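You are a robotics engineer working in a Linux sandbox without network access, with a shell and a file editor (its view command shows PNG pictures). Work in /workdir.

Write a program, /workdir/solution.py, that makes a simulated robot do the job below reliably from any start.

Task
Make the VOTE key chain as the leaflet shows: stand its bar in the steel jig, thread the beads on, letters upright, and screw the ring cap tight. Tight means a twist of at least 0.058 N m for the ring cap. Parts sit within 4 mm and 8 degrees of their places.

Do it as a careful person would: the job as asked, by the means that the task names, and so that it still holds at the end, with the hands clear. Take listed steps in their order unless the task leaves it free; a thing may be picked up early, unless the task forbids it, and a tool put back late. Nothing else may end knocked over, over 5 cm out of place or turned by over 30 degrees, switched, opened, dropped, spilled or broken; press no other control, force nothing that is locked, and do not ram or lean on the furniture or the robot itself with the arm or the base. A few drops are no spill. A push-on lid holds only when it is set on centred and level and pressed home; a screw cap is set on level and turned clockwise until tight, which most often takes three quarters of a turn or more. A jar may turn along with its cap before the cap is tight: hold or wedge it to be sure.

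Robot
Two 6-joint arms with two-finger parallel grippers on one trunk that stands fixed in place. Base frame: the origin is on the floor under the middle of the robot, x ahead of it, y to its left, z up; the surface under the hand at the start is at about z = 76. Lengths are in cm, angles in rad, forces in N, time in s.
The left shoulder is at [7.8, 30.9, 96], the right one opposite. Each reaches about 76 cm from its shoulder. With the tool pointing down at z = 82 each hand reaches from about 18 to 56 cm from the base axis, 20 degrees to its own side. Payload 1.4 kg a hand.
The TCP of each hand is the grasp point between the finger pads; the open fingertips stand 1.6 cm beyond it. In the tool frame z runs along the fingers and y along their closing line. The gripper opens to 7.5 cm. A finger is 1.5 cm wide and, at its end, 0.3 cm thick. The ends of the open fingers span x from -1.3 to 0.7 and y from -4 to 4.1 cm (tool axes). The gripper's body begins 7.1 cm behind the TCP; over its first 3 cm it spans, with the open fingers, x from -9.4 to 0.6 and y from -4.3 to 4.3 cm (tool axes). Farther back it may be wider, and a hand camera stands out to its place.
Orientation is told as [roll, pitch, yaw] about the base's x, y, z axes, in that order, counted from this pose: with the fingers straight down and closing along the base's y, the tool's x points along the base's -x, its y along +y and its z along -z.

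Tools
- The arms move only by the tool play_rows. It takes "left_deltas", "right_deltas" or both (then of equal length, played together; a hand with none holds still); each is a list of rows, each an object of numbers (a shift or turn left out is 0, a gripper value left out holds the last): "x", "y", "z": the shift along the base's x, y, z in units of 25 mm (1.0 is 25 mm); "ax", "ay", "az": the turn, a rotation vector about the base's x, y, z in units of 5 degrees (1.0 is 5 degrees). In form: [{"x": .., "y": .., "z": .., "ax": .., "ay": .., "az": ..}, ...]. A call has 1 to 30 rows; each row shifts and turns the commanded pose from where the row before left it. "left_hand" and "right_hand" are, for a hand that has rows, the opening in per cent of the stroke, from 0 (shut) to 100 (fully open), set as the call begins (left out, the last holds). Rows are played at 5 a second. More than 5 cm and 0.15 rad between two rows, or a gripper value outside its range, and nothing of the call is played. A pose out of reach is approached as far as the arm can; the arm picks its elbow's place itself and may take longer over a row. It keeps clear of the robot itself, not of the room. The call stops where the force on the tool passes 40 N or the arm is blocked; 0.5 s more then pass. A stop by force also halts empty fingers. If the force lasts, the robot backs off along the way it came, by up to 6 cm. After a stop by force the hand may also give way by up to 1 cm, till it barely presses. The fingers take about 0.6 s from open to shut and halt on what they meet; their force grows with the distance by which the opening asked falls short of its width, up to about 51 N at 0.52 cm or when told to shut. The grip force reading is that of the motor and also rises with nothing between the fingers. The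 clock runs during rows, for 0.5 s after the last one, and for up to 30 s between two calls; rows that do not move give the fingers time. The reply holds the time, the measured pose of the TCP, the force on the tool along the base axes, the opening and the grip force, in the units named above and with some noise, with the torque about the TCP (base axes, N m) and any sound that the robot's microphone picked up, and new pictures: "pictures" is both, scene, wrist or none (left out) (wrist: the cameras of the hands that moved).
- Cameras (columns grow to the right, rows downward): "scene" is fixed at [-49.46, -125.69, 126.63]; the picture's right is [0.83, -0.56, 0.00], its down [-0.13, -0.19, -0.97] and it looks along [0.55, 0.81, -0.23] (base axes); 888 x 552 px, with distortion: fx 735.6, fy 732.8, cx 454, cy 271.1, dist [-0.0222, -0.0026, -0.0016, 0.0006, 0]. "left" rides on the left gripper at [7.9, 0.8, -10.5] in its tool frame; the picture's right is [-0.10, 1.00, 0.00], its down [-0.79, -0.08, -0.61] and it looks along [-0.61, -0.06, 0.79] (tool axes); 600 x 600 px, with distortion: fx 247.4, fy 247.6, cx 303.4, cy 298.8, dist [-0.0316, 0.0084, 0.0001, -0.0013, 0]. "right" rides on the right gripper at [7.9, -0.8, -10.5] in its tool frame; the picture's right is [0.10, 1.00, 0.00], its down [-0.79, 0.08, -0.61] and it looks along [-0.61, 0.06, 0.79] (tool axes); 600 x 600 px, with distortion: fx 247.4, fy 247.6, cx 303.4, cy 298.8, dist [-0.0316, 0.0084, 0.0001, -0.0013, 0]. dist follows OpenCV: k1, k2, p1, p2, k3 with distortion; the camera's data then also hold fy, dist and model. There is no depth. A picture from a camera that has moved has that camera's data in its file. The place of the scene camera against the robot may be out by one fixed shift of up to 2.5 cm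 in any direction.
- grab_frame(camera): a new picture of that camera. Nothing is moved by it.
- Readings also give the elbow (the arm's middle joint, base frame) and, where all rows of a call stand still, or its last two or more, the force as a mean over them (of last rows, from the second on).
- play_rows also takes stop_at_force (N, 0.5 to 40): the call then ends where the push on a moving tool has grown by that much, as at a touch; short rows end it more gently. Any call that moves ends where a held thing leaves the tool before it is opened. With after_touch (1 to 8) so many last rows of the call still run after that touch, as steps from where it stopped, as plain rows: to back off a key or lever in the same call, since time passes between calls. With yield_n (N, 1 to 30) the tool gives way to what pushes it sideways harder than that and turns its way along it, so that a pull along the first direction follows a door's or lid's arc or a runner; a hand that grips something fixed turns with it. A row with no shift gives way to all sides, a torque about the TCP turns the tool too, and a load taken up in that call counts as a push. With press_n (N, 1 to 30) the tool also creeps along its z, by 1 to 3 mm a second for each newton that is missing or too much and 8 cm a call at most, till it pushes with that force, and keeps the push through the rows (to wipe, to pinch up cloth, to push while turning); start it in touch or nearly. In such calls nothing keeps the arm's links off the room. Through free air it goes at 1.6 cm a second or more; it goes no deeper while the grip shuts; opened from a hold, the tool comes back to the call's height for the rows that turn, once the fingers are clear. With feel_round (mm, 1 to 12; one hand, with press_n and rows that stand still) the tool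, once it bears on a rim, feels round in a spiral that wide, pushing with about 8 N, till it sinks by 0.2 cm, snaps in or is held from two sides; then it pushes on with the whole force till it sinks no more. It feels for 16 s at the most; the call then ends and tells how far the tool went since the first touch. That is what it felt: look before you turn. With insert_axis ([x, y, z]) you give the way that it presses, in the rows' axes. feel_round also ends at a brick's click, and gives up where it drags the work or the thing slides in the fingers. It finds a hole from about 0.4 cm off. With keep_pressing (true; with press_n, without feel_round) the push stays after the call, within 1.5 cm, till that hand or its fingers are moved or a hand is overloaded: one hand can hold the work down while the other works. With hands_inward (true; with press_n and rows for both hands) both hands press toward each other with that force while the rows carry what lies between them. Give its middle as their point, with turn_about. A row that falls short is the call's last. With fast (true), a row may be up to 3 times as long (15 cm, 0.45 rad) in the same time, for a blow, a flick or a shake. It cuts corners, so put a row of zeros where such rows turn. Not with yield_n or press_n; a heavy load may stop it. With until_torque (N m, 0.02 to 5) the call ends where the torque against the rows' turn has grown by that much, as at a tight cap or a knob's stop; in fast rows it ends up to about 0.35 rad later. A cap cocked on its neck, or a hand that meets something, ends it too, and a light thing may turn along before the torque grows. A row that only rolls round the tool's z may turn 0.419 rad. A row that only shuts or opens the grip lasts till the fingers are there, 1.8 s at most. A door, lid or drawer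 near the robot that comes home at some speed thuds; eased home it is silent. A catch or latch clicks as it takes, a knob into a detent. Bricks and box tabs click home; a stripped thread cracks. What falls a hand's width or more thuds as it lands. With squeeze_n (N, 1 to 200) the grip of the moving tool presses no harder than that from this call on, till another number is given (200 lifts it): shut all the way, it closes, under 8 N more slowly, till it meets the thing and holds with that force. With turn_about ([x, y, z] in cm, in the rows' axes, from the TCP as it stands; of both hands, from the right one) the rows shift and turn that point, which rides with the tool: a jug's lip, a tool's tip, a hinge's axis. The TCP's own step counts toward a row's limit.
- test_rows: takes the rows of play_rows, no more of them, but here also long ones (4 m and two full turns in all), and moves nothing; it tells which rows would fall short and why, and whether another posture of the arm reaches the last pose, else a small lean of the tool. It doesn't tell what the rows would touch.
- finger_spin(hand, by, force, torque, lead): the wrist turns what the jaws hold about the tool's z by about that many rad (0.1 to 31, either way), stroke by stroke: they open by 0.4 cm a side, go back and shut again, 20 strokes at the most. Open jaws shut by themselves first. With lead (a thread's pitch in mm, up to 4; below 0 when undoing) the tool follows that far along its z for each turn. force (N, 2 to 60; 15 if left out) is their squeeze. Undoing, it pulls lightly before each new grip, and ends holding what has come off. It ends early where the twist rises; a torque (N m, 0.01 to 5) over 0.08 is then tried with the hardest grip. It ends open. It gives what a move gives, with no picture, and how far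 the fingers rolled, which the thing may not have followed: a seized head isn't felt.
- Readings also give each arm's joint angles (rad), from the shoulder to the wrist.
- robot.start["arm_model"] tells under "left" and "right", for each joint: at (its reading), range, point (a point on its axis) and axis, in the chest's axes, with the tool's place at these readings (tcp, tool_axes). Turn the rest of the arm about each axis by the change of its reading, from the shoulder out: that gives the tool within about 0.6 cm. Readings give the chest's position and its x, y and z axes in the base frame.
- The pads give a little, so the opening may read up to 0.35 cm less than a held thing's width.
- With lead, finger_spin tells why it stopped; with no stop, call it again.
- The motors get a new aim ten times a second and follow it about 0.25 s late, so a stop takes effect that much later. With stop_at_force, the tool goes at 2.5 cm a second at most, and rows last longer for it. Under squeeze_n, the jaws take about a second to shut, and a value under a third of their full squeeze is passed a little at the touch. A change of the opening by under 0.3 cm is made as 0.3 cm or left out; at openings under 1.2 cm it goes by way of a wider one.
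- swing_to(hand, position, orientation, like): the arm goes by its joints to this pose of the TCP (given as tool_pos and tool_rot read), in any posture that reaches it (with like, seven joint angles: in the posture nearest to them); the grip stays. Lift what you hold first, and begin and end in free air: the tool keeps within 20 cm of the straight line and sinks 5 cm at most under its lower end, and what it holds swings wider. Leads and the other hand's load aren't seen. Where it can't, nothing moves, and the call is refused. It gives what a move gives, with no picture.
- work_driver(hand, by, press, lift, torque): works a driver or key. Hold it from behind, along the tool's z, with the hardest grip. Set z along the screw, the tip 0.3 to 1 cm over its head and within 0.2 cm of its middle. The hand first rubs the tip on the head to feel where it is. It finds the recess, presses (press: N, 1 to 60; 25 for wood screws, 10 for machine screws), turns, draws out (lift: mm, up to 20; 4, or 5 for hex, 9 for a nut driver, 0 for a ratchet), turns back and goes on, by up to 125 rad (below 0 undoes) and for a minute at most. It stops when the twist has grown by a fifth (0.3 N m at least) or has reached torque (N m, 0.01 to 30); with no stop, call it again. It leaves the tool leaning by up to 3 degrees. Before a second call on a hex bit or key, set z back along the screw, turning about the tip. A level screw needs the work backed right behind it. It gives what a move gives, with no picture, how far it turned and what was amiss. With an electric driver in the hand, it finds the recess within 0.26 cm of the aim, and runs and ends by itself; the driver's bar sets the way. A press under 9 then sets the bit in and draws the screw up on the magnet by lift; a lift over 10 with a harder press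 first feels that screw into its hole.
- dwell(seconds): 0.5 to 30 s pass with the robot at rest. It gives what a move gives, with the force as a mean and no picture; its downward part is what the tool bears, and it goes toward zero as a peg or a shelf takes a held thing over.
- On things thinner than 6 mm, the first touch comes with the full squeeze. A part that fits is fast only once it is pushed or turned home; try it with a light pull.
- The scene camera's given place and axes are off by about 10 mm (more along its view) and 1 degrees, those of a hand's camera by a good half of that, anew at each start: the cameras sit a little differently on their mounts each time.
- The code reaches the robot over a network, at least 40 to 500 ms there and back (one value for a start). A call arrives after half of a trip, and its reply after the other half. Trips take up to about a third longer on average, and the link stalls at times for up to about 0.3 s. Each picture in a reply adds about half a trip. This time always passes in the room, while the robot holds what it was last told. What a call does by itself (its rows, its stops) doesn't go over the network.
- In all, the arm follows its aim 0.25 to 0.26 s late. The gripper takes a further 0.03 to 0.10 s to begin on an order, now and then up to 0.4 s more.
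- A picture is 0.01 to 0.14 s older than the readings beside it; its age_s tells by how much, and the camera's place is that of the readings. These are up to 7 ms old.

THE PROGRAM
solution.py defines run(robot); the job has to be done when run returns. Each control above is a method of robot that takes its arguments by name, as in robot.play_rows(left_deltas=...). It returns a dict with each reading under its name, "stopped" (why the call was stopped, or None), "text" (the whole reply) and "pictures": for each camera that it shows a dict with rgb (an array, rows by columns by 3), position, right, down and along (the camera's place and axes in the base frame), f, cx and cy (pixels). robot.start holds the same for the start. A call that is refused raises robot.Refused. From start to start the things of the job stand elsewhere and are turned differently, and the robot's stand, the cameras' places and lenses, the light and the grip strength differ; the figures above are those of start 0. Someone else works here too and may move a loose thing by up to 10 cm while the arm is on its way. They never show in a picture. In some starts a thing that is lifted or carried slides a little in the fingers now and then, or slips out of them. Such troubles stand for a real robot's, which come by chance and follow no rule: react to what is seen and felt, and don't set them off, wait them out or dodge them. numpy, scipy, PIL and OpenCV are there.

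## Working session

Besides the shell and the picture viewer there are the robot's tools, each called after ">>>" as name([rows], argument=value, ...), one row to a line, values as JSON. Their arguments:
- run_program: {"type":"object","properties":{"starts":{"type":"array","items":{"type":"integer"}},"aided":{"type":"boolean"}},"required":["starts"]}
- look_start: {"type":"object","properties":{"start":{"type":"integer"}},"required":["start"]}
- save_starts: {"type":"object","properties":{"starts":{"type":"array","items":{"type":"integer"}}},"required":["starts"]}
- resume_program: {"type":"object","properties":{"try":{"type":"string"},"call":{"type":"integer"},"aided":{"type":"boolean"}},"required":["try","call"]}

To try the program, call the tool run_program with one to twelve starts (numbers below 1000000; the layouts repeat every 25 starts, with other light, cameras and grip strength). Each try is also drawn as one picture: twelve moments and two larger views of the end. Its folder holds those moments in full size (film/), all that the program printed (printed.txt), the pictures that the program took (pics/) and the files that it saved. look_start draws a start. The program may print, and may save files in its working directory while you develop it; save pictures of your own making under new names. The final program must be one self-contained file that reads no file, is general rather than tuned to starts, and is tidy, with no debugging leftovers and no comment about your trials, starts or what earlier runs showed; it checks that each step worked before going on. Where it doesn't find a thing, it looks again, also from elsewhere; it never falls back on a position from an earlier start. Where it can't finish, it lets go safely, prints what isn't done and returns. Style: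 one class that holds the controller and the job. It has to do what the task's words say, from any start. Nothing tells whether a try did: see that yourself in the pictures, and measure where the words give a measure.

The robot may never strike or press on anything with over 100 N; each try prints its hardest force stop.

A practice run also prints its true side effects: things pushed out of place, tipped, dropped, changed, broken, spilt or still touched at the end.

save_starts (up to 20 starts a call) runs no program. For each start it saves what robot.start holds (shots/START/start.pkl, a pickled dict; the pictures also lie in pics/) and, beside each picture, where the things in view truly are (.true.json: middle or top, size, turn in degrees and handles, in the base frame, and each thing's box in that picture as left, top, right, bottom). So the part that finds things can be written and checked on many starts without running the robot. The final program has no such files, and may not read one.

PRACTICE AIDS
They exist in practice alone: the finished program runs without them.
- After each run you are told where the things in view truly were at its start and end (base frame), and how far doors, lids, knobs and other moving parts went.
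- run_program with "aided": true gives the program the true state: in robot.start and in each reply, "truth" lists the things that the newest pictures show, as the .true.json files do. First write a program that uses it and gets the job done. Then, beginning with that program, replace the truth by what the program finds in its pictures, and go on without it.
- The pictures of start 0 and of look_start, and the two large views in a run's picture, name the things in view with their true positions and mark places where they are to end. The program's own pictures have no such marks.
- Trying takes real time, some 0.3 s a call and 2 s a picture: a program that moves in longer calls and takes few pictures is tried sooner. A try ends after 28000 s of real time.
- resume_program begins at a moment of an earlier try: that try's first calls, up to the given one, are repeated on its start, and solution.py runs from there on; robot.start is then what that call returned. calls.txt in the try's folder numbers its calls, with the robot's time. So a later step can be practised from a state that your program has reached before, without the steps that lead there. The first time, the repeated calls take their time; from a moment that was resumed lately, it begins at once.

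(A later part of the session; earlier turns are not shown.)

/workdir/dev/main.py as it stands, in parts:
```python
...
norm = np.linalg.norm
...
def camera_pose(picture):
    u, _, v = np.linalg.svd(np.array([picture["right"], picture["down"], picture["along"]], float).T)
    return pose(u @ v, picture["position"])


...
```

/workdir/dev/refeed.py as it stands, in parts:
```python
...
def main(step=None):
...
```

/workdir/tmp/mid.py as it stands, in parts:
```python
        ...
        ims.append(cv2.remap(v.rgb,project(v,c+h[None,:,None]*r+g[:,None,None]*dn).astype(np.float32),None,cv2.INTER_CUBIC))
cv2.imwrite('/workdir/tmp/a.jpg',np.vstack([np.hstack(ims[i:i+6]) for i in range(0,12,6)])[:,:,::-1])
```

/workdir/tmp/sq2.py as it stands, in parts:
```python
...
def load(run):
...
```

```bash
cd /workdir; cat dev/p7.py
```

```text
    # ------------------------------------------------------------ working at the jig

    def post_observer(self, hand, target, working):
        """Stands the other hand where it sees target slantwise from beyond this one's fingers, clear of these poses."""
        def dislike(sight):
            return 2.5 * abs(abs(wrap(heading(sight) - own)) - rad(128)) + 0.8 * abs(dip(sight) - rad(20))

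        own, other = heading(target - (working[0] @ self.eye(hand))[:3, 3]), OTHER[hand]
        balls = [thinned(*self.balls(hand, T, 3.0)) for T in working] + [self.other_balls(other)]
        T = self.viewpoint(other, target, 15.0, dislike, tuple(map(np.concatenate, zip(*balls))))[1]
        way = None if T is None else self.route(other, T, self.width(other))
        if way is None or self.play({other: self.joint_path(other, way)}):
            self.park(other)
            return False
        return True

    def mark_shift(self, view, hand, mark, *within):
        """The shift that makes a view show a mark in its place, past the load of this hand, or None."""
        return misplacement(masked(view, apply(self.held_pose(hand), corners_of(self.load[hand].name))), mark, *within)

    def sight_load(self, hand, mark, watched):
        """Finds out where the held part truly is against a mark: by the hand's own camera, and how far off by the other."""
        own, load, other = self.see_load(hand), self.load[hand], OTHER[hand]
        self.bias[other] = np.zeros(3)
        across = self.mark_shift(side := self.snap(other), hand, mark, 0.9, 0.3) if watched else None
        if (shift := self.mark_shift(own, hand, mark, 0.6, 0.6, 0.19 if across is None else 0.08)) is None:
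            raise RuntimeError("the jig is no longer where it was")
        self.bias[hand] = self.bias[hand] + shift
        if across is not None:
            self.bias[other] = across
            self.located(side)
            if load.name == "bar":
                self.judge_swing(hand, side)
            else:
                side.clear = np.ones_like(side.clear)
            self.judge_distance(hand, sight_axes(own, apply(self.held_pose(hand), load.grasp.point))[2], side)

    def judge_swing(self, hand, side):
        """Finds out by a view from the side whether the held bar has swung or slid between the fingers."""
        def seen(turn):
            T = tool @ pad @ pose(ry(turn)) @ inv(pad) @ load.T
            shift, score = track(model_of("bar"), side, T, np.array([0.4 * sight_axes(side, T[:3, 3])[0], 1.5 * T[:3, 2]]))
            return Record(score=score, turn=turn, slid=shift @ T[:3, 2], T=T)

        load, tool = self.load[hand], self.tool(hand)
        pad, side.clear = pose(p=apply(inv(load.grasp.T), load.grasp.point)), cv2.erode(side.clear, None, iterations=2)
        rough = best_first(map(seen, rad(np.arange(-36, 37, 3))))[0]
        find = best_first(map(seen, rough.turn + rad(np.arange(-2, 3))))[0]
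        if find.score > 0.4 and (abs(find.turn) > rad(2.5) or abs(find.slid) > 0.45):
            load.T = inv(tool) @ shifted(find.T, find.slid * find.T[:3, 2])

    def judge_distance(self, hand, away, side):
        """Finds out by a view from the side how far the held part is off along away, its own camera's line of sight."""
        load, earlier = self.load[hand], away * (away @ self.bias[hand])
        held, model = shifted(self.held_pose(hand), -earlier), model_of(load.name)
        right, down, _ = sight_axes(side, apply(held, load.grasp.point))
        shift, score = track(functools.partial(past_finger, model, load.T, self.width(hand)), side, held,
                             np.array([0.7 * away, 0.4 * down]), 0.04)
        if score > 0.31 and abs(away @ right) > 0.3:
            self.bias[hand] = self.bias[hand] - earlier + 0.8 * away * (shift @ right) / (away @ right)

    def pushes_aside(self, hand, mark, watched):
        """Whether the held bead has pushed the bar aside, as a round one does that misses it."""
        for eye in [hand] + [OTHER[hand]] * watched:
            shift = self.mark_shift(view := self.snap(eye), hand, mark, 1.2, 0.3)
            if shift is not None and abs(shift @ sight_axes(view, apply(mark.T, mark.point))[0]) > 0.32:
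                return True
        return False

    def sidesteps(self, hand, mouth):
        """The pose mouth and, as far as the held part and the hand's room allow, that pose turned a little either way."""
        def has_room(T):
            gap = self.room(hand, T, self.width(hand), self.obstacles()[:5], self.other_balls(hand))
            return gap > 0.3 and min(self.slack(hand, T), self.slack(hand, shifted(T, APPROACH * UP))) > 0.03

        turned = [pose(rz(rad(turn)) @ mouth[:3, :3], mouth[:3, 3]) for turn in (9, -9) if self.load[hand].name != "bar"]
        return [mouth] + [T for T in turned if has_room(self.carrying(hand, T))]

    def feed(self, hand, mouth, end, mark, push, least, within):
        """Lines the held part up over mouth, its pose where it meets its mate, and gets it in by least or more."""
        name, over = self.load[hand].name, shifted(mouth, APPROACH * UP)
        self.travel(hand, self.carrying(hand, over))
        sight = apply(mark.T, mark.point) - (self.carrying(hand, mouth) @ self.eye(hand))[:3, 3]
        gap = np.clip(0.45 + 0.9 * np.tan(dip(sight)), 0.7, 0.7 if name == "bar" else 1.3)
        working = [self.carrying(hand, T) for T in (mouth, over, end)]
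        watched = self.post_observer(hand, apply(mark.T, mark.point) + UP, working)
        # The hand's own camera can't tell near from far, and an edge in the background may mislead it,
        # so later tries look from a little aside and aim a little short and a little beyond.
        for beyond, mouth in zip((0.0, 0.0, -2.2, 2.2), itertools.cycle(self.sidesteps(hand, mouth))):
            aside, over = beyond * within * unit(sight * [1, 1, 0]), shifted(mouth, APPROACH * UP)
            standing = shifted(mouth, aside + gap * UP)
            self.slide(hand, self.carrying(hand, over), self.carrying(hand, standing), step=0.4)
            for _ in range(4):
                self.sight_load(hand, mark, watched)
                off = between(self.held_pose(hand), standing)
                if norm(off[3:5]) < within and abs(off[5]) < 0.35 and norm(off[:3]) < rad(2):
                    break
                self.lower(hand, self.carrying(hand, standing))
            self.lower(hand, self.carrying(hand, shifted(mouth, aside - push * UP)), push + gap - 0.1, 0.2)
            sunk = self.held_pose(hand)[2, 3] < mouth[2, 3] - least
            if sunk and not (kind_of(name) == "round" and self.pushes_aside(hand, mark, watched)):
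                self.placed, self.load[hand].seated = len(self.mounted) + 1, True
                return watched
        self.slide(hand, self.carrying(hand, over))
        raise RuntimeError("the %s won't go into place" % name)

    def seat(self, name, T):
        """The pose of a part in its place on the jig, turned about the bar as it is at T."""
        R = rz(heading(T[:3, 0])) @ CUBE_SIDES[int(T[2, 2] < 0)]
        if name == "bar":
            jig = self.parts["jig"]
            R = rz(-wrap(heading(T[:3, 0]) - heading(jig[:3, 0]), np.pi / 2)) @ R
            return pose(R, apply(jig, -SOCKET_DEPTH * UP))
        depth = min(PITCH * self.turned / (2 * np.pi), THREAD) * (name == "cap")
        return pose(R, apply(self.parts["bar"], (seat_height(name) - depth) * UP))

    def leave(self, hand, watched):
        """Lets the held part go into its seat and checks that it is there."""
        name = self.load[hand].name
        self.let_go(hand, self.seat(name, self.held_pose(hand)))
        if not self.check_seated(name, [self.snap(eye) for eye in [hand] + [OTHER[hand]] * watched]):
            raise RuntimeError("the %s is not to be seen in its place" % name)

    def check_seated(self, name, views, least=0.25):
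        """Counts a part as mounted if these views, or else new ones, show it in its seat, and notes its turn there."""
        seat = self.seat(name, self.parts.get(name, self.parts["jig"]))
        model = functools.partial(bar_model, SOCKET_DEPTH) if name == "bar" else model_of(name)
        turns = {"cube": np.arange(-30, 46, 15), "cap": np.arange(-75, 91, 15)}.get(kind_of(name), [0])
        for look in range(2):
            if look or len(views) < 2:
                views = self.inspect(seat[:3, 3] + 2.0 * UP * (name == "bar"), 3, reach=14.0, slope=rad(30), apart=1.0)
            if len(views) > 1:
                options = best_of(model, views, seat[:3, 3], [seat[:3, :3] @ rz(rad(turn)) for turn in turns],
                                  grid_of(0.15, 0.15), 0.12, 2, reach=14.0 if name == "bar" else 5.0)
                T, score = best_fit(model, views, options, sway=(0.01, 0.01, 0.12, 0.12, 0.12, 0.15), trust=0.03)
                if score > least and norm(T[:3, 3] - seat[:3, 3]) < 0.5:
                    self.parts[name] = self.seat(name, T)
                    self.placed = ORDER.index(name) + 1
                    self.mounted = ORDER[:self.placed]
                    return True
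        return False

    def bar_tip(self):
        """The bar's tip as a mark to line parts up with."""
        bar, near = self.parts["bar"], [name for name in self.mounted[1:] if seat_height(name) > BAR_LENGTH - 5.0]
        beads = [(model_of(name), inv(bar) @ self.parts[name]) for name in near]
        covered = max([BAR_LENGTH - 5.0] + [seat_height(name) + half_height(name) for name in near])
        return Record(model=functools.partial(stack_model, beads, covered), T=bar, point=BAR_LENGTH * UP)

    # ------------------------------------------------------------ the steps of the job

    def stand_bar(self):
        jig = self.parts["jig"]
        goals = [(jig @ pose(rz(yaw), -SOCKET_DEPTH * UP), 0.0) for yaw in YAWS[::6]]
        hand, end = self.fetch("bar", goals, jig[2, 3] + APPROACH)
        socket = Record(model=jig_model, T=jig, point=np.zeros(3))
        watched = self.feed(hand, shifted(end, SOCKET_DEPTH * UP), end, socket, SOCKET_DEPTH, SOCKET_DEPTH - 0.5, 0.07)
        self.leave(hand, watched)

    def thread(self, name):
        """Leads a bead down the bar, letter upright and square with the jig, as far as the hand has room."""
        bar, lowest, mouth = self.parts["bar"], seat_height(name) + 0.25, BAR_LENGTH + half_height(name)
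        sides = CUBE_SIDES[:1] if name in ("V", "T", "E") else CUBE_SIDES[:2]
        turns = [rz(yaw + AHEAD) @ side for side in sides for yaw in (YAWS[::6] if name in LETTERS else YAWS)]
        drops = [drop for drop in (0.0, 1.5, 3.0) if drop == 0 or lowest + drop < mouth - 4.0]
        goals = [(bar @ pose(R, (lowest + drop) * UP), drop * (1.0 if name in LETTERS else 0.6)) for R in turns for drop in drops]
        hand, end = self.fetch(name, goals, bar[2, 3] + mouth + APPROACH)
        watched = self.feed(hand, pose(end[:3, :3], apply(bar, mouth * UP)), end, self.bar_tip(), 1.1, 0.6, 0.14)
        self.play({hand: self.line_path(hand, [self.carrying(hand, end)], 0.4)}, stop_at_force=20.0)
        self.leave(hand, watched)

    def turn_cube(self, name, by):
        """Turns a cube about the bar, where the hand can get at it; shutting the fingers does the first ten degrees."""
        T, boxes = self.parts[name], self.obstacles([name])
        taken, turned = (pose(rz(turn) @ T[:3, :3], T[:3, 3]) for turn in (np.clip(by, -rad(10), rad(10)), by))
        hover = self.parts["bar"][2, 3] + BAR_LENGTH + APPROACH - T[2, 3]
        holds = self.holds_at(name, taken, holds_of(name, ["right"]), boxes, hover)
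        for _, option in sorted(holds.values(), key=lambda hold: hold[0])[:4]:
            if (self.effort("right", turned @ option.T, option.opening, boxes, hover) is not None
                    and self.try_travel("right", shifted(taken @ option.T, hover * UP), option.opening)):
                self.parts[name] = taken
                self.take_hold(name, "right", option, hover, LIGHT)
                self.load["right"].seated = True
                self.slide("right", self.carrying("right", shifted(turned, 0.1 * UP)))
                return self.let_go("right", turned)
        self.turns_left[name] = 0

    def square_up(self, names):
        """Turns these cubes square with the jig, from the top down, for as long as new views show one askew."""
        square = heading(self.parts["jig"][:3, 0]) + AHEAD
        while names := [name for name in names if name in LETTERS and self.turns_left[name]]:
            middle, askew = np.mean([self.parts[name][:3, 3] for name in names], axis=0), []
            views = self.inspect(middle, 3, slope=rad(25), apart=0.4, corner=square + np.pi / 4)
            for name in names:
                T = self.parts[name]
                R = rz(turn_seen(functools.partial(sides_model, name), views, T)) @ T[:3, :3]
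                self.parts[name] = pose(R, T[:3, 3])
                if abs(skew := wrap(heading(R[:, 0]) - square, np.pi / 2)) > rad(3.0):
                    askew.append((name, skew))
            if not askew:
                return
            name, skew = askew[-1]
            self.turns_left[name] -= 1
            self.turn_cube(name, -skew)

    def set_cap(self):
        """Sets the cap on the bar's tip, where it rests by itself."""
        bar, self.turned = self.parts["bar"], 0.0
        goals = [(bar @ pose(rz(yaw), (BAR_LENGTH - 0.35) * UP), 0.0) for yaw in YAWS]
        hand, end = self.fetch("cap", goals, bar[2, 3] + BAR_LENGTH + APPROACH, HANDS)
        mouth = pose(end[:3, :3], apply(bar, BAR_LENGTH * UP))
        self.leave(hand, self.feed(hand, mouth, end, self.bar_tip(), CAP_MOUTH + 0.15, 0.32, 0.09))

    def longest_stroke(self):
        """The grasp on the ring from which the right hand turns the cap best, and by how many degrees."""
        cap, boxes, found = self.parts["cap"], self.obstacles(["cap"]), []
        for option in grasps_for("cap"):
            if "ring" in option.key[0] and (cost := self.effort("right", cap @ option.T, option.opening, boxes, RING_HOVER)):
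                def reaches(turn):
                    T = cap @ pose(rz(-rad(turn))) @ option.T
                    return (min(self.slack("right", T), self.slack("right", shifted(T, RING_HOVER * UP))) > 0.03
                            and self.room("right", T, option.opening, boxes) > 0.8)

                most = 180 if option.key[0] == "ring flat" else 90
                arc = max(itertools.takewhile(reaches, range(0, most + 1, 10)), default=0)
                found.append((arc - 5 * cost + 0.2 * most, arc, option))
        _, arc, option = max(found, key=lambda stroke: stroke[0] if stroke[1] >= 20 else -np.inf, default=(0, 0, None))
        if arc < 20:
            raise RuntimeError("the cap can't be turned where the jig stands")
        return option, arc

    def twist(self, cap, start, end):
        """Turns the held cap clockwise from start to end degrees beyond that pose; tells where the torque stopped it."""
        stops = [self.carrying("right", cap @ pose(rz(-rad(turn)), -0.2 * UP)) for turn in np.arange(end, start + 3, -6)[::-1]]
        why = self.play({"right": self.line_path("right", stops, 0.5)}, until_torque=TWIST)
        if why and "torque" not in why:
            raise RuntimeError("a turn was cut short: %s" % why)
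        return np.degrees(wrap(-heading((inv(cap) @ self.held_pose("right"))[:3, 0]) - np.pi / 2)) + 90 if why else None

    def screw_cap(self):
        """Screws the cap down stroke by stroke until it refuses to turn on; early in the thread it has to do so thrice."""
        self.park("left")
        refusals = 0
        for _ in range(40):
            option, arc = self.longest_stroke()
            cap = self.parts["cap"]
            self.attempt = ("cap", ("right", option.key))
            self.take_hold("cap", "right", option, RING_HOVER, FIRM)
            self.load["right"].T, self.load["right"].seated = inv(option.T), True
            stop = self.twist(cap, 0, arc)
            if stop is not None and stop < arc - 30:
                again = self.twist(cap, stop, arc)
                refusals += again is not None and again < stop + 25
                stop = again
            turn, refusals = (rad(arc), 0) if stop is None else (rad(stop), refusals)
            self.turned += turn
            self.tight = refusals >= (1 if PITCH * self.turned / (2 * np.pi) > 0.75 * THREAD else 3)
            self.let_go("right", self.seat("cap", cap @ pose(rz(-turn))))
            if self.tight:
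                return
        raise RuntimeError("the cap doesn't get tight")

    # ------------------------------------------------------------ the whole job

    def work(self):
        self.survey()
        for hand, load in self.load.items():
            # A part that a trouble has left in the fingers is taken anew; the bar, which topples easily, only after several.
            if load is not None and (load.name != "bar" or self.setbacks["bar"] > 1) and self.tried(lambda: self.set_aside(hand)):
                self.find_again(load.name)
        for name in ORDER[len(self.mounted):]:
            self.square_up(self.mounted if name == "cap" else self.mounted[-1:])
            if name == "bar":
                self.stand_bar()
            elif name == "cap":
                self.set_cap()
            else:
                self.thread(name)
        self.screw_cap()

    def recover(self):
        """After a trouble, lets go of what is on the jig or lost, and gets both hands into free air."""
        self.setbacks.update([self.attempt, self.attempt[0]])
        self.attempt, self.mounted = (None, None), self.mounted[:len(ORDER) - 1]
        for hand, load in self.load.items():
            if load is not None and load.seated:
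                self.let_go(hand, self.seat(load.name, self.held_pose(hand)))
            elif load is not None and not self.holds(hand):
                self.load[hand] = None
                del self.parts[load.name]
        for hand in HANDS * (self.leaflet is not None):
            if self.room(hand, self.tool(hand), self.width(hand), self.obstacles()) < 1.5:
                self.withdraw(hand)

    def stand_clear(self):
        for hand in HANDS * (self.leaflet is not None):
            if self.load[hand] is not None:
                self.tried(lambda: self.set_aside(hand))
            self.park(hand)

    def tried(self, step):
        """Whether a step ran to its end."""
        try:
            step()
        except Exception as trouble:
            print("Trouble: %s." % trouble)
            return False
        return True

    def run(self):
        for _ in range(12):
            if self.tried(self.work):
                break
            self.tried(self.recover)
        self.tried(self.stand_clear)
        left = ["put on the " + name for name in ORDER[len(self.mounted):]] + ["tighten the cap"] * (not self.tight)
        print("Not done: %s." % ", ".join(left) if left else "The key chain is made and its cap is tight.")


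def run(robot):
    KeyChainJob(robot).run()
```

```bash
cd /workdir; cat > dev/endview.py <<'E'
"""endview.py RUN:x:y ... -> tmp/a.jpg ; upright crops of the stack from the best late wrist pictures + last film frame"""
import sys, json, glob, cv2, numpy as np
def crop(png, P, size=(150, 420), h=17.0):
    c = json.load(open(png[:-4] + '.json')); im = cv2.imread(png)
    pos = np.array(c['position']); R = np.array([c['right'], c['down'], c['along']])
    K = np.array([[c['f'], 0, c['cx']], [0, c.get('fy', c['f']), c['cy']], [0, 0, 1]])
    s = P - pos; s[2] = 0; s /= np.linalg.norm(s); r = np.cross(s, [0, 0, 1.0])
    u, v = np.meshgrid(np.linspace(-1, 1, size[0]) * h / 2 * size[0] / size[1], np.linspace(1, -1, size[1]) * h / 2)
    X = P + u[..., None] * r + v[..., None] * np.array([0, 0, 1.0])
    Y = (X.reshape(-1, 3) - pos) @ R.T
    px = cv2.projectPoints(Y, np.zeros(3), np.zeros(3), K, np.array(c['dist'], float))[0].reshape(size[1], size[0], 2).astype(np.float32)
    d = P - pos
    return cv2.remap(im, px[..., 0], px[..., 1], cv2.INTER_CUBIC), np.linalg.norm(d), np.degrees(np.arcsin(-d[2] / np.linalg.norm(d))), (R @ d)[2] / np.linalg.norm(d)
cols = []
for a in sys.argv[1:]:
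    run, x, y = a.split(':'); P = np.array([float(x), float(y), 85.0])
    pics = sorted(glob.glob('runs/%s/pics/*_right.png' % run) + glob.glob('runs/%s/pics/*_left.png' % run))
    cand = []
    for p in pics[-110:]:
        im, d, dip, c = crop(p, P.copy())
        if dip < 42 and c > 0.7 and d < 26: cand.append((p, im))
    for p, im in cand[-2:]:
        cv2.putText(im, run[-3:] + ' ' + p.split('/')[-1][:5], (2, 14), 0, 0.45, (0, 255, 255), 1); cols.append(im)
rows = [np.hstack(cols[i:i + 8] + [np.zeros_like(cols[0])] * (8 - len(cols[i:i + 8]))) for i in range(0, len(cols), 8)]
cv2.imwrite('tmp/a.jpg', np.vstack(rows), [1, 90])
E
./py dev/endview.py 057_start200:38.4:-24.1 057_start203:45.4:-5.5 057_start208:45.4:-7.4 057_start210:46.9:-15.1 057_start216:45.9:-17.9 057_start221:52.5:-25.0
```

```text
(no output)
```

View /workdir/tmp/a.jpg

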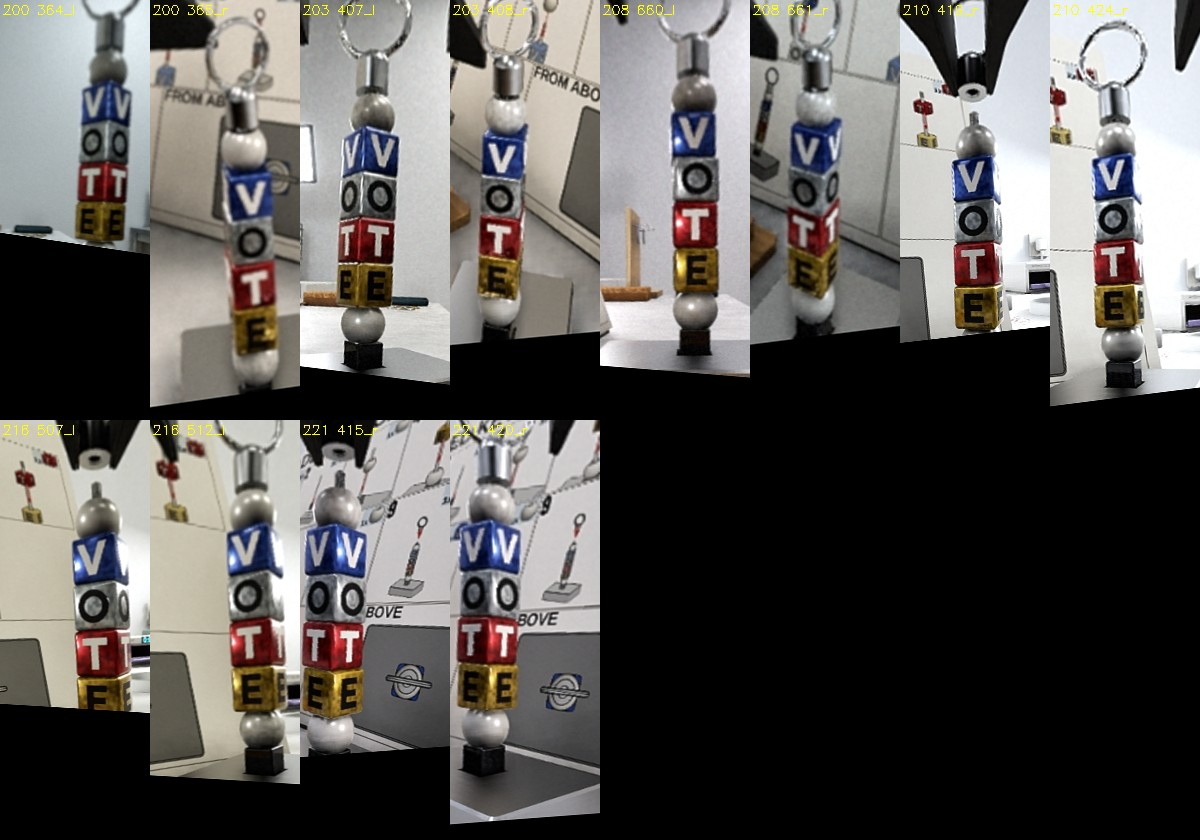

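>>> run_program(starts=[227,231,237,238,243,249], aided=false)

```text
start 227: the program ran to its end; ended at 5681 s after 2242 calls; force stops 0; side effects: none; picture: runs/058_start227/film.png
truly, at the start (base frame, cm): beading jig middle [48.2, -18.1, 77.1], turned -167.0 degrees; key chain bar middle [53.6, -8.8, 83.2], turned -90.0 degrees; round bead middle [56.9, -8.7, 76.7], turned -166.0 degrees; gold e bead middle [50.9, -1.2, 77.6], turned 47.0 degrees; red t bead middle [44.5, 8.9, 76.8], turned 103.0 degrees; silver o bead middle [53.6, 10.8, 77.6], turned -76.0 degrees; blue v bead middle [44.6, 3.8, 76.8], turned -70.0 degrees; round bead middle [53.5, -5.3, 77.5], turned 105.0 degrees; ring cap middle [48.8, -11.4, 77.1], turned -51.0 degrees; bead board middle [51.0, 1.0, 77.0], turned -90.0 degrees; stir stick middle [53.4, 53.2, 76.1], turned -94.0 degrees; key chain leaflet middle [66.0, -10.0, 90.5], turned -90.0 degrees; stir stick middle [56.6, 54.0, 76.1], turned -89.0 degrees; stir stick middle [59.8, 53.2, 76.1], turned -92.0 degrees; stir stick middle [63.0, 54.0, 76.1], turned -87.0 degrees
truly, at the end (base frame, cm): beading jig middle [48.2, -18.2, 77.1], turned -169.0 degrees; key chain bar middle [48.2, -18.2, 83.2], turned -79.0 degrees; round bead middle [48.3, -18.2, 88.1], turned -141.0 degrees; gold e bead middle [48.3, -18.2, 81.4], turned 13.0 degrees; red t bead middle [48.2, -18.2, 83.1], turned 14.0 degrees; silver o bead middle [48.3, -18.2, 84.8], turned -77.0 degrees; blue v bead middle [48.3, -18.2, 86.5], turned -77.0 degrees; round bead middle [48.3, -18.2, 79.9], turned 143.0 degrees; ring cap middle [51.8, -12.8, 76.6], turned -77.0 degrees; stir stick middle [53.4, 53.2, 76.1], turned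 -94.0 degrees; stir stick middle [56.6, 54.0, 76.1], turned -89.0 degrees; stir stick middle [59.8, 53.2, 76.1], turned -92.0 degrees; stir stick middle [63.0, 54.0, 76.1], turned -87.0 degrees
truly, parts that move: kitchen scale tare button slides from 0 (shut) to 2 (open) mm: -0 at the start, -0 to -0 on the way, -0 at the end; charm mould right edge turns from 0 (shut) to 80 (open) degrees: -0 at the start, -0 to -0 on the way, -0 at the end; letter mould left edge turns from 0 (shut) to 80 (open) degrees: 0 at the start, 0 to 0 on the way, 0 at the end; charm mould left edge turns from 0 (shut) to 80 (open) degrees: 0 at the start, 0 to 0 on the way, 0 at the end; letter mould right edge turns from 0 (shut) to 80 (open) degrees: 0 at the start, 0 to 0 on the way, 0 at the end
Trouble: a move was cut short: stopped in row 3 (left hand): the held thing left the tool; the commanded pose is now the measured one.
Trouble: no way to take the cap.
Trouble: no way to take the cap.
Trouble: no way to take the cap.
Trouble: no way to take the cap.
Trouble: no way to take the cap.
Trouble: no way to take the cap.
Trouble: the cap could not be taken where it was.
Trouble: no way to take the cap.
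Trouble: the cap could not be taken where it was.
Trouble: a move was cut short: stopped in row 1 (left hand): the held thing left the tool; the commanded pose is now the measured one.
Trouble: the cap could not be taken where it was.
Not done: put on the cap, tighten the cap.

start 231: the program ran to its end; ended at 1095 s after 504 calls; force stops 0; side effects: none; picture: runs/058_start231/film.png
truly, at the start (base frame, cm): beading jig middle [38.9, -29.1, 77.1], turned -101.0 degrees; key chain bar middle [43.6, -13.8, 83.2], turned -90.0 degrees; round bead middle [43.4, -4.7, 77.5], turned -79.0 degrees; gold e bead middle [48.0, -7.9, 76.8], turned 0.0 degrees; red t bead middle [38.4, 5.8, 77.6], turned -85.0 degrees; silver o bead middle [34.6, -6.3, 76.8], turned -128.0 degrees; blue v bead middle [34.2, -1.1, 76.8], turned -110.0 degrees; round bead middle [46.0, -18.0, 76.7], turned -47.0 degrees; ring cap middle [45.4, 0.3, 77.2], turned 54.0 degrees; stir stick middle [43.4, 48.2, 76.1], turned -94.0 degrees; stir stick middle [46.6, 49.0, 76.1], turned -89.0 degrees; bead board middle [41.0, -4.0, 77.0], turned -90.0 degrees; key chain leaflet middle [56.0, -15.0, 90.5], turned -90.0 degrees; stir stick middle [49.8, 48.2, 76.1], turned -92.0 degrees; stir stick middle [53.0, 49.0, 76.1], turned -87.0 degrees; mixing cup middle [65.0, 40.0, 80.3], turned -90.0 degrees
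truly, at the end (base frame, cm): beading jig middle [38.9, -29.1, 77.1], turned -101.0 degrees; key chain bar middle [38.9, -29.1, 83.2], turned -12.0 degrees; round bead middle [38.9, -29.2, 79.9], turned 34.0 degrees; gold e bead middle [39.0, -29.2, 81.4], turned -97.0 degrees; red t bead middle [38.9, -29.1, 83.1], turned -6.0 degrees; silver o bead middle [38.9, -29.2, 84.8], turned -97.0 degrees; blue v bead middle [38.9, -29.2, 86.5], turned 173.0 degrees; round bead middle [38.9, -29.2, 88.1], turned 89.0 degrees; ring cap middle [38.9, -29.1, 90.9], turned 11.0 degrees; stir stick middle [43.4, 48.2, 76.1], turned -94.0 degrees; stir stick middle [46.6, 49.0, 76.1], turned -89.0 degrees; stir stick middle [49.8, 48.2, 76.1], turned -92.0 degrees; stir stick middle [53.0, 49.0, 76.1], turned -87.0 degrees; mixing cup middle [65.0, 40.0, 80.3], turned -90.0 degrees; key chain leaflet middle [56.0, -15.0, 90.5], turned -90.0 degrees; green silicone cup middle [64.0, 55.0, 78.8], turned -90.0 degrees
truly, parts that move: kitchen scale tare button slides from 0 (shut) to 2 (open) mm: -0 at the start, -0 to -0 on the way, -0 at the end; charm mould left edge turns from 0 (shut) to 80 (open) degrees: 0 at the start, 0 to 0 on the way, 0 at the end; charm mould right edge turns from 0 (shut) to 80 (open) degrees: -0 at the start, -0 to -0 on the way, -0 at the end; letter mould left edge turns from 0 (shut) to 80 (open) degrees: 0 at the start, 0 to 0 on the way, 0 at the end
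The key chain is made and its cap is tight.

start 237: the program ran to its end; ended at 1364 s after 641 calls; force stops 0; side effects: none; picture: runs/058_start237/film.png
truly, at the start (base frame, cm): beading jig middle [45.2, -28.7, 77.1], turned 100.0 degrees; key chain bar middle [48.6, -13.8, 83.2], turned -90.0 degrees; round bead middle [47.9, -6.0, 77.5], turned -104.0 degrees; gold e bead middle [39.2, -15.8, 76.8], turned -62.0 degrees; red t bead middle [40.8, 9.8, 76.8], turned -148.0 degrees; silver o bead middle [49.4, 8.3, 77.6], turned 157.0 degrees; blue v bead middle [43.4, -0.6, 77.6], turned -96.0 degrees; round bead middle [39.5, -7.8, 76.7], turned -179.0 degrees; ring cap middle [45.3, -12.2, 77.3], turned -62.0 degrees; stir stick middle [48.4, 48.2, 76.1], turned -94.0 degrees; key chain leaflet middle [60.6, -15.5, 90.5], turned -90.0 degrees; stir stick middle [51.6, 49.0, 76.1], turned -89.0 degrees; bead board middle [46.0, -4.0, 77.0], turned -90.0 degrees; stir stick middle [54.8, 48.2, 76.1], turned -92.0 degrees; stir stick middle [58.0, 49.0, 76.1], turned -87.0 degrees; mixing cup middle [70.0, 40.0, 80.3], turned -90.0 degrees
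truly, at the end (base frame, cm): beading jig middle [45.2, -28.7, 77.1], turned 100.0 degrees; key chain bar middle [45.2, -28.7, 83.2], turned -81.0 degrees; round bead middle [45.2, -28.7, 79.9], turned -78.0 degrees; gold e bead middle [45.2, -28.7, 81.4], turned 102.0 degrees; red t bead middle [45.2, -28.6, 83.1], turned 102.0 degrees; silver o bead middle [45.2, -28.7, 84.8], turned 101.0 degrees; blue v bead middle [45.2, -28.6, 86.5], turned -79.0 degrees; round bead middle [45.2, -28.7, 88.1], turned -151.0 degrees; ring cap middle [45.2, -28.7, 90.9], turned 18.0 degrees; stir stick middle [58.0, 49.0, 76.1], turned -87.0 degrees; key chain leaflet middle [60.6, -15.5, 90.5], turned -90.0 degrees; mixing cup middle [70.0, 40.0, 80.3], turned -90.0 degrees
truly, parts that move: kitchen scale tare button slides from 0 (shut) to 2 (open) mm: -0 at the start, -0 to -0 on the way, -0 at the end; letter mould left edge turns from 0 (shut) to 80 (open) degrees: 0 at the start, 0 to 0 on the way, 0 at the end; letter mould right edge turns from 0 (shut) to 80 (open) degrees: 0 at the start, 0 to 0 on the way, 0 at the end; charm mould right edge turns from 0 (shut) to 80 (open) degrees: -0 at the start, -0 to -0 on the way, -0 at the end
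Trouble: a move was cut short: stopped in row 1 (left hand): the held thing left the tool; the commanded pose is now the measured one.
The key chain is made and its cap is tight.

start 238: the program ran to its end; ended at 996 s after 549 calls; force stops 0; side effects: none; picture: runs/058_start238/film.png
truly, at the start (base frame, cm): beading jig middle [46.9, -8.8, 77.1], turned 106.0 degrees; key chain bar middle [48.6, 6.2, 83.2], turned -90.0 degrees; round bead middle [40.1, 29.9, 76.7], turned 147.0 degrees; gold e bead middle [39.6, 2.2, 76.8], turned 39.0 degrees; red t bead middle [39.6, 20.7, 76.8], turned -7.0 degrees; silver o bead middle [52.1, 29.7, 76.8], turned -145.0 degrees; blue v bead middle [43.3, 22.6, 77.6], turned -127.0 degrees; round bead middle [46.8, 24.4, 77.5], turned 169.0 degrees; ring cap middle [50.9, 12.7, 77.0], turned -60.0 degrees; bead board middle [46.0, 16.0, 77.0], turned -90.0 degrees; key chain leaflet middle [61.0, 5.0, 90.5], turned -90.0 degrees; kitchen scale tare button middle [65.9, 36.5, 77.9], slid to -0.0 (shut 0.0, open 0.2)
truly, at the end (base frame, cm): beading jig middle [46.9, -8.8, 77.1], turned 106.0 degrees; key chain bar middle [46.9, -8.8, 83.2], turned -76.0 degrees; round bead middle [46.9, -8.8, 88.1], turned 136.0 degrees; gold e bead middle [46.9, -8.8, 81.4], turned 17.0 degrees; red t bead middle [46.9, -8.8, 83.1], turned 16.0 degrees; silver o bead middle [46.9, -8.8, 84.8], turned 16.0 degrees; blue v bead middle [46.9, -8.8, 86.5], turned -165.0 degrees; round bead middle [46.9, -8.8, 79.9], turned 180.0 degrees; ring cap middle [46.9, -8.8, 90.9], turned 2.0 degrees; silver key clip middle [45.5, -66.1, 76.2], turned -90.0 degrees; brass key clip middle [44.5, -70.6, 76.2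], turned -90.0 degrees; stir stick middle [48.4, 68.2, 76.1], turned -94.0 degrees; bead board middle [46.0, 16.0, 77.0], turned -90.0 degrees; stir stick middle [51.6, 69.0, 76.1], turned -89.0 degrees; art brush middle [64.5, -54.0, 76.5], turned -88.0 degrees; stir stick middle [54.8, 68.2, 76.1], turned -92.0 degrees
truly, parts that move: kitchen scale tare button slides from 0 (shut) to 2 (open) mm: -0 at the start, -0 to -0 on the way, -0 at the end; letter mould left edge turns from 0 (shut) to 80 (open) degrees: 0 at the start, 0 to 0 on the way, 0 at the end; charm mould right edge turns from 0 (shut) to 80 (open) degrees: -0 at the start, -0 to -0 on the way, -0 at the end; letter mould right edge turns from 0 (shut) to 80 (open) degrees: 0 at the start, 0 to 0 on the way, 0 at the end; charm mould left edge turns from 0 (shut) to 80 (open) degrees: 0 at the start, 0 to 0 on the way, 0 at the end
The key chain is made and its cap is tight.

start 243: the program ran to its end; ended at 1054 s after 556 calls; force stops 0; side effects: none; picture: runs/058_start243/film.png
truly, at the start (base frame, cm): beading jig middle [52.7, -18.8, 77.1], turned 157.0 degrees; key chain bar middle [53.6, -3.8, 83.2], turned -90.0 degrees; round bead middle [53.6, -0.7, 77.5], turned 13.0 degrees; gold e bead middle [44.6, 6.7, 76.8], turned -154.0 degrees; red t bead middle [51.1, 16.1, 77.6], turned 134.0 degrees; silver o bead middle [55.0, 5.7, 77.6], turned 59.0 degrees; blue v bead middle [55.6, 13.2, 77.6], turned -160.0 degrees; round bead middle [44.7, -1.4, 76.7], turned 112.0 degrees; ring cap middle [50.6, -5.8, 77.1], turned -9.0 degrees; bead board middle [51.0, 6.0, 77.0], turned -90.0 degrees; key chain leaflet middle [66.0, -5.0, 90.5], turned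 -90.0 degrees
truly, at the end (base frame, cm): beading jig middle [52.7, -18.8, 77.1], turned 157.0 degrees; key chain bar middle [52.7, -18.8, 83.2], turned -114.0 degrees; round bead middle [52.7, -18.9, 88.1], turned 13.0 degrees; gold e bead middle [52.7, -18.8, 81.4], turned -113.0 degrees; red t bead middle [52.7, -18.9, 83.1], turned 160.0 degrees; silver o bead middle [52.7, -18.9, 84.8], turned 67.0 degrees; blue v bead middle [52.7, -18.9, 86.5], turned -114.0 degrees; round bead middle [52.7, -18.8, 79.9], turned 178.0 degrees; ring cap middle [52.7, -18.8, 90.9], turned -53.0 degrees
truly, parts that move: kitchen scale tare button slides from 0 (shut) to 2 (open) mm: -0 at the start, -0 to -0 on the way, -0 at the end; charm mould right edge turns from 0 (shut) to 80 (open) degrees: -0 at the start, -0 to -0 on the way, -0 at the end; letter mould left edge turns from 0 (shut) to 80 (open) degrees: 0 at the start, 0 to 0 on the way, 0 at the end; charm mould left edge turns from 0 (shut) to 80 (open) degrees: 0 at the start, 0 to 0 on the way, 0 at the end
The key chain is made and its cap is tight.

start 249: the program ran to its end; ended at 1177 s after 577 calls; force stops 0; side effects: none; picture: runs/058_start249/film.png
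truly, at the start (base frame, cm): beading jig middle [49.6, -20.5, 77.1], turned 109.0 degrees; key chain bar middle [53.6, -8.8, 83.2], turned -90.0 degrees; round bead middle [44.9, 8.8, 76.7], turned -56.0 degrees; gold e bead middle [44.9, -5.0, 76.8], turned -164.0 degrees; red t bead middle [44.5, 13.9, 76.8], turned 141.0 degrees; silver o bead middle [54.0, 15.8, 76.8], turned 96.0 degrees; blue v bead middle [44.7, -0.5, 76.8], turned -128.0 degrees; round bead middle [48.2, -10.5, 77.5], turned 60.0 degrees; ring cap middle [54.0, -3.6, 77.4], turned -179.0 degrees; bead board middle [51.0, 1.0, 77.0], turned -90.0 degrees; stir stick middle [53.4, 53.2, 76.1], turned -94.0 degrees; key chain leaflet middle [66.0, -10.0, 90.5], turned -90.0 degrees; stir stick middle [56.6, 54.0, 76.1], turned -89.0 degrees; stir stick middle [59.8, 53.2, 76.1], turned -92.0 degrees
truly, at the end (base frame, cm): beading jig middle [49.6, -20.5, 77.1], turned 109.0 degrees; key chain bar middle [49.6, -20.5, 83.2], turned -73.0 degrees; round bead middle [49.6, -20.5, 88.1], turned -39.0 degrees; gold e bead middle [49.6, -20.5, 81.4], turned -162.0 degrees; red t bead middle [49.6, -20.5, 83.1], turned 108.0 degrees; silver o bead middle [49.6, -20.5, 84.8], turned 106.0 degrees; blue v bead middle [49.6, -20.5, 86.5], turned -161.0 degrees; round bead middle [49.6, -20.5, 79.9], turned 54.0 degrees; ring cap middle [49.6, -20.5, 90.9], turned 120.0 degrees
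truly, parts that move: kitchen scale tare button slides from 0 (shut) to 2 (open) mm: -0 at the start, -0 to -0 on the way, -0 at the end; charm mould right edge turns from 0 (shut) to 80 (open) degrees: -0 at the start, -0 to -0 on the way, -0 at the end; letter mould left edge turns from 0 (shut) to 80 (open) degrees: 0 at the start, 0 to 0 on the way, 0 at the end
The key chain is made and its cap is tight.
```

```bash
cd /workdir; cp solution.py dev/old/proven_058.py
./py dev/endview.py 058_start231:38.9:-29.1 058_start237:45.2:-28.7 058_start238:46.9:-8.8 058_start243:52.7:-18.8 058_start249:49.6:-20.5; cat dev/p6.py
```

```text
    # ------------------------------------------------------------ planning

    def effort(self, hand, T, opening, boxes, rise):
        """How awkward it is for a hand to come down onto T from that far over it; None where it can't."""
        slack = self.slack(hand, T)
        if slack < 0.04 or (slack := min(slack, self.slack(hand, shifted(T, rise * UP)))) < 0.04:
            return None
        centres, radii = hand_balls(hand, T, opening)
        if (floor := clearance(centres, radii, boxes[:2])) < -0.2 or (gap := clearance(centres, radii, boxes[2:], 2.0)) < -0.1:
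            return None
        low = clearance(centres + 0.5 * UP, radii, boxes[:2])
        grazing = 40 * (max(0.02 - floor, 0.0) + max(0.1 - gap, 0.0))
        pitch = np.arctan2(-T[2, 0], -T[2, 2])
        posture = min(1.5 * (pitch - 0.4) ** 2, 2.0) + 4 * T[2, 1] ** 2
        return 0.08 / slack + 0.25 / max(gap, 0.1) + 0.3 / max(low, 0.1) + grazing + posture

    def outlook(self, hand, T):
        """How badly both cameras could watch a part meet its mate, with the hand that holds it at T."""
        sight = -T[:3, :3] @ self.eye(hand)[:3, 3]
        away = abs(wrap(-SIDE[hand] * heading(sight) - rad(65)))
        return 4 * np.clip(away - rad(40), 0.0, 1.0) + 4 * (T[2, 0] > 0.5) if dip(sight) < rad(44) else np.inf

    def holds_at(self, name, T, keys, boxes, rise, plain=True, known=None, watched=False):
        """For each of these pairs of hand and kind of hold, the cost and the grasp that take or leave a part at T best."""
        found, known = {}, {} if known is None else known
        for option in grasps_for(kind_of(name)):
            up = T[2, :3] @ option.T[:3, :3]
            if up[2] > 0.2 or abs(up[1]) > 0.6 or (plain and option.opening < option.width + 0.9):
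                continue
            for key in keys.intersection(itertools.product(HANDS, [option.key])):
                tool = shifted(T @ option.T, 0.3 * UP * (plain and option.key[0] == "rim"))
                extra = option.cost + 4.0 * self.setbacks[name, key] + (self.outlook(key[0], tool) if watched else 0.0)
                if found.get(key, (1e3,))[0] < extra + 2.0:
                    continue
                mark = (key[0], option.opening, (tool[:3].round(2) + 0.0).tobytes())
                if mark not in known:
                    known[mark] = self.effort(key[0], tool, option.opening, boxes, rise)
                if known[mark] is not None and known[mark] + extra < found.get(key, (np.inf,))[0]:
                    found[key] = (known[mark] + extra, option)
        return found

    def spots(self, name):
        """Free places to put a part down: handy for the right hand, for the left, for both, and near the part."""
        need, boxes = 2.5 if name in BEADS else 4.3, self.obstacles([name])
        places = [np.r_[x, y, TABLE] for x, y, room in self.bare if room >= need]
        places += [apply(self.board, (x, 0.0, 0.0)) for x in (-6.0, -3.0, 0.2, 3.4, 6.6, 9.8)]
        gaps = np.array([clearance(place[None] + UP, 0.0, boxes[2:5] + boxes[5 + len(PEGS):], 7.0) for place in places])
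        if not any(free := gaps > need + 0.1):
            return []
        places, gaps = np.array(places)[free], gaps[free]
        far = {hand: np.abs(norm(places[:, :2] - shoulder(hand)[:2], axis=1) - 35) for hand in HANDS}
        near = norm(places - self.parts[name][:3, 3], axis=1)
        costs = (far["right"] + 0.1 * near, far["left"] + 0.3 * near, np.maximum(*far.values()), far["right"] + near)
        return [places[k] for k in {int(np.argmin(cost - 1.5 * gaps + 4 * self.whim(name, len(gaps)))) for cost in costs}]

    def whim(self, name, count=None):
        """A random cost that makes the choices differ after troubles with a part."""
        return self.random.uniform(0.0, 1.5 * min(self.setbacks[name], 3), count)

    def plan(self, name, goals, top, keys, watched=False):
        """The next move that brings a part down from the height top to a goal (pose, cost) in one of these holds.

        It names a hand, its grasp, where to take the part and whether that is the goal or a rest on the way.
        """
        boxes, onward, known = self.obstacles([name]), {}, {}
        for T, extra in goals:
            holds = self.holds_at(name, T, keys, boxes, top - T[2, 3], watched=watched)
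            for key, (cost, option) in holds.items():
                if (cost := cost + extra + self.whim(name)) < onward.get(key, (np.inf,))[0]:
                    onward[key] = (cost, T, option, True)
        first = {(hand, load.grasp.key): (0.0, load.grasp) for hand, load in self.load.items() if load is not None}
        first = first or self.holds_at(name, self.parts[name], holds_of(name), boxes, hover_for(name), False)

        def best(holds):
            return min([(cost + onward[key][0], key) for key, (cost, _) in holds.items() if key in onward],
                       default=(np.inf, None))

        for useful, enough in ((set(first) | set(onward), 7.5), (holds_of(name), 18.0)):
            if best(first)[0] < enough:
                break
            rests = [shifted(T, spot) for spot in self.spots(name) for T in rests_for(kind_of(name))]
            rests = [(T, self.holds_at(name, T, useful, boxes, hover_for(name), True, known)) for T in rests]
            for T, holds in rests * 3:
                rest_cost = best(holds)[0] + 3.0
                for key, (cost, option) in holds.items():
                    if cost + rest_cost < onward.get(key, (np.inf,))[0]:
                        onward[key] = (cost + rest_cost, T, option, False)
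        key = best(first)[1]
        if key is None:
            self.misses.append(body_of(name, self.parts[name]))
            raise RuntimeError("no way to take the %s" % name)
        (_, T, there, final), here = onward[key], first[key][1]
        return Record(key=key, grasp=here, to=pose(T[:3, :3] @ there.T[:3, :3] @ here.T[:3, :3].T, T[:3, 3]), final=final)

    # ------------------------------------------------------------ taking and leaving parts

    def holds(self, hand):
        """Whether the fingers stand as wide as their load is."""
        width = self.load[hand].grasp.width
        return max(width - 0.45, 0.3 * width) < self.width(hand) < width + 0.3

    def held_pose(self, hand):
        return self.tool(hand) @ self.load[hand].T

    def carrying(self, hand, T):
        """The tool's pose that has the held part at T."""
        return T @ inv(self.load[hand].T)

    def see_load(self, hand, strict=True):
        """Corrects the held part's place in the hand, where it may have slid, by a new view; gives that view."""
        load, held, view = self.load[hand], self.held_pose(hand), self.snap(hand)
        right, down, _ = sight_axes(view, apply(held, load.grasp.point))
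        shift, score = track(model_of(load.name), view, held, np.array([0.25 * right, 0.8 * down]), 0.05)
        if not self.holds(hand) or (strict and score < 0.18):
            raise RuntimeError("the %s isn't in the fingers as it should be" % load.name)
        self.parts[load.name] = shifted(held, shift * (score >= 0.18))
        load.T = inv(self.tool(hand)) @ self.parts[load.name]
        return view

    def close_in(self, name, hand, goal):
        """Comes down round a part under the eye of the hand's camera; False where it is gone or something is in the way."""
        if not self.confirm(name, hand, 0.7):
            return False
        # The way down runs along the fingers' faces, so that neither brushes a part that leans.
        up = unit(UP - goal[2, 1] * goal[:3, 1])
        self.slide(hand, shifted(goal, 2.0 * up), step=0.7)
        if not self.confirm(name, hand):
            return False
        for again in (False, True, True):
            self.lower(hand, goal, 0.6 if again else 1.6, 0.4, again, up)
            self.confirm(name, hand, 0.25)
            off = between(self.tool(hand), goal)[3:]
            if norm(off) > 0.7 or (norm(off * [1.0, 1.0, 0.6]) < 0.16 and abs(off @ goal[:3, 1]) < 0.09):
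                break
        return norm(off * [1.0, 1.0, 0.7]) < 0.4

    def take_hold(self, name, hand, option, hover, squeeze):
        """Goes to that height over a part, comes down and shuts the fingers on it."""
        # For a hold on the cap or the bar with their very tips, the fingers have to go right down to what it lies on.
        by_tips = name not in BEADS and apply(inv(option.T), option.point)[2] > 1.3
        goal = shifted(self.parts[name] @ option.T, -0.12 * by_tips * UP)
        self.travel(hand, shifted(goal, hover * UP), option.opening)
        if self.close_in(name, hand, goal):
            # On a thin thing the first touch comes with the full squeeze, so there the fingers first stop just short.
            self.grip(hand, 0.65 * (option.width < 0.6), squeeze_n=TOUCH)
            self.grip(hand, 0.0, squeeze_n=squeeze)
            T = pose(option.T[:3, :3].T, (inv(self.tool(hand)) @ self.parts[name])[:3, 3])
            self.load[hand] = Record(name=name, grasp=option, seated=False, T=shifted(T, [0.0, -apply(T, option.point)[1], 0.0]))
            if self.holds(hand):
                return
            self.load[hand] = None
            self.misses.append(body_of(name, self.parts[name]))
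            self.grip(hand, max(option.opening, self.width(hand) + 0.6))
        self.slide(hand, shifted(goal, hover * UP))
        raise RuntimeError("the %s could not be taken where it was" % name)

    def pick(self, name, hand, option):
        self.take_hold(name, hand, option, hover_for(name), LIGHT if option.key[0] == "rim" else SQUEEZE)
        self.slide(hand, shifted(self.tool(hand), 3.0 * UP))
        self.see_load(hand)

    def let_go(self, hand, T):
        """Opens the fingers, leaving their load at T, and draws them off."""
        load, width = self.load[hand], max(self.load[hand].grasp.width, self.width(hand))
        self.parts[load.name], self.load[hand] = T, None
        if "ring" in load.grasp.key[0]:
            self.grip(hand, load.grasp.opening)
            over = shifted(self.tool(hand), RING_HOVER * UP)
            inward = unit((shoulder(hand) - over[:3, 3]) * [1, 1, 0])
            self.slide(hand, shifted(over, 0.7 * inward * (self.slack(hand, over) < 0.06)))
        else:
            # Fingers that leave the cap on the bar have to clear its ring as well.
            past_ring = (2 * RING + 1.5) * (load.name == "cap" and load.seated)
            self.grip(hand, max(width + min(load.grasp.opening - load.grasp.width, 0.9), past_ring))
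            self.withdraw(hand)

    def put_down(self, hand, T):
        """Lowers the held part to T, or as near as the fingertips let it come, and lets go."""
        self.travel(hand, shifted(self.carrying(hand, T), 3.0 * UP))
        self.slide(hand, shifted(self.carrying(hand, T), 1.5 * UP))
        self.see_load(hand, False)
        floor = clearance(*hand_balls(hand, self.carrying(hand, T), self.width(hand)), self.obstacles()[:2], 0.0)
        self.lower(hand, shifted(self.carrying(hand, T), -floor * UP), 1.2)
        self.let_go(hand, T)

    def set_aside(self, hand):
        load = self.load[hand]
        rests = [shifted(T, spot) for spot in self.spots(load.name) for T in rests_for(kind_of(load.name))]
        goals = [(shifted(T, rise * UP), 10 * rise) for T in rests for rise in (0.0, 0.4, 0.8)]
        self.put_down(hand, self.plan(load.name, goals, TABLE + 5.0, {(hand, load.grasp.key)}).to)

    def fetch(self, name, goals, top, hands=HANDS[:1]):
        """Gets a part into a hand, held so that it can come down onto one of the goals; tells the hand and the goal."""
        for _ in range(6):
            if name not in self.parts:
                raise RuntimeError("the %s is not to be found" % name)
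            self.attempt = (name, None)
            step = self.plan(name, goals, top, holds_of(name, hands, ("holes", "rim")), True)
            hand, self.attempt = step.key[0], (name, step.key)
            if self.load[hand] is None:
                self.pick(name, hand, step.grasp)
            if step.final:
                return hand, step.to
            self.put_down(hand, step.to)
            self.find_again(name)
        raise RuntimeError("the %s could not be turned the right way" % name)
```

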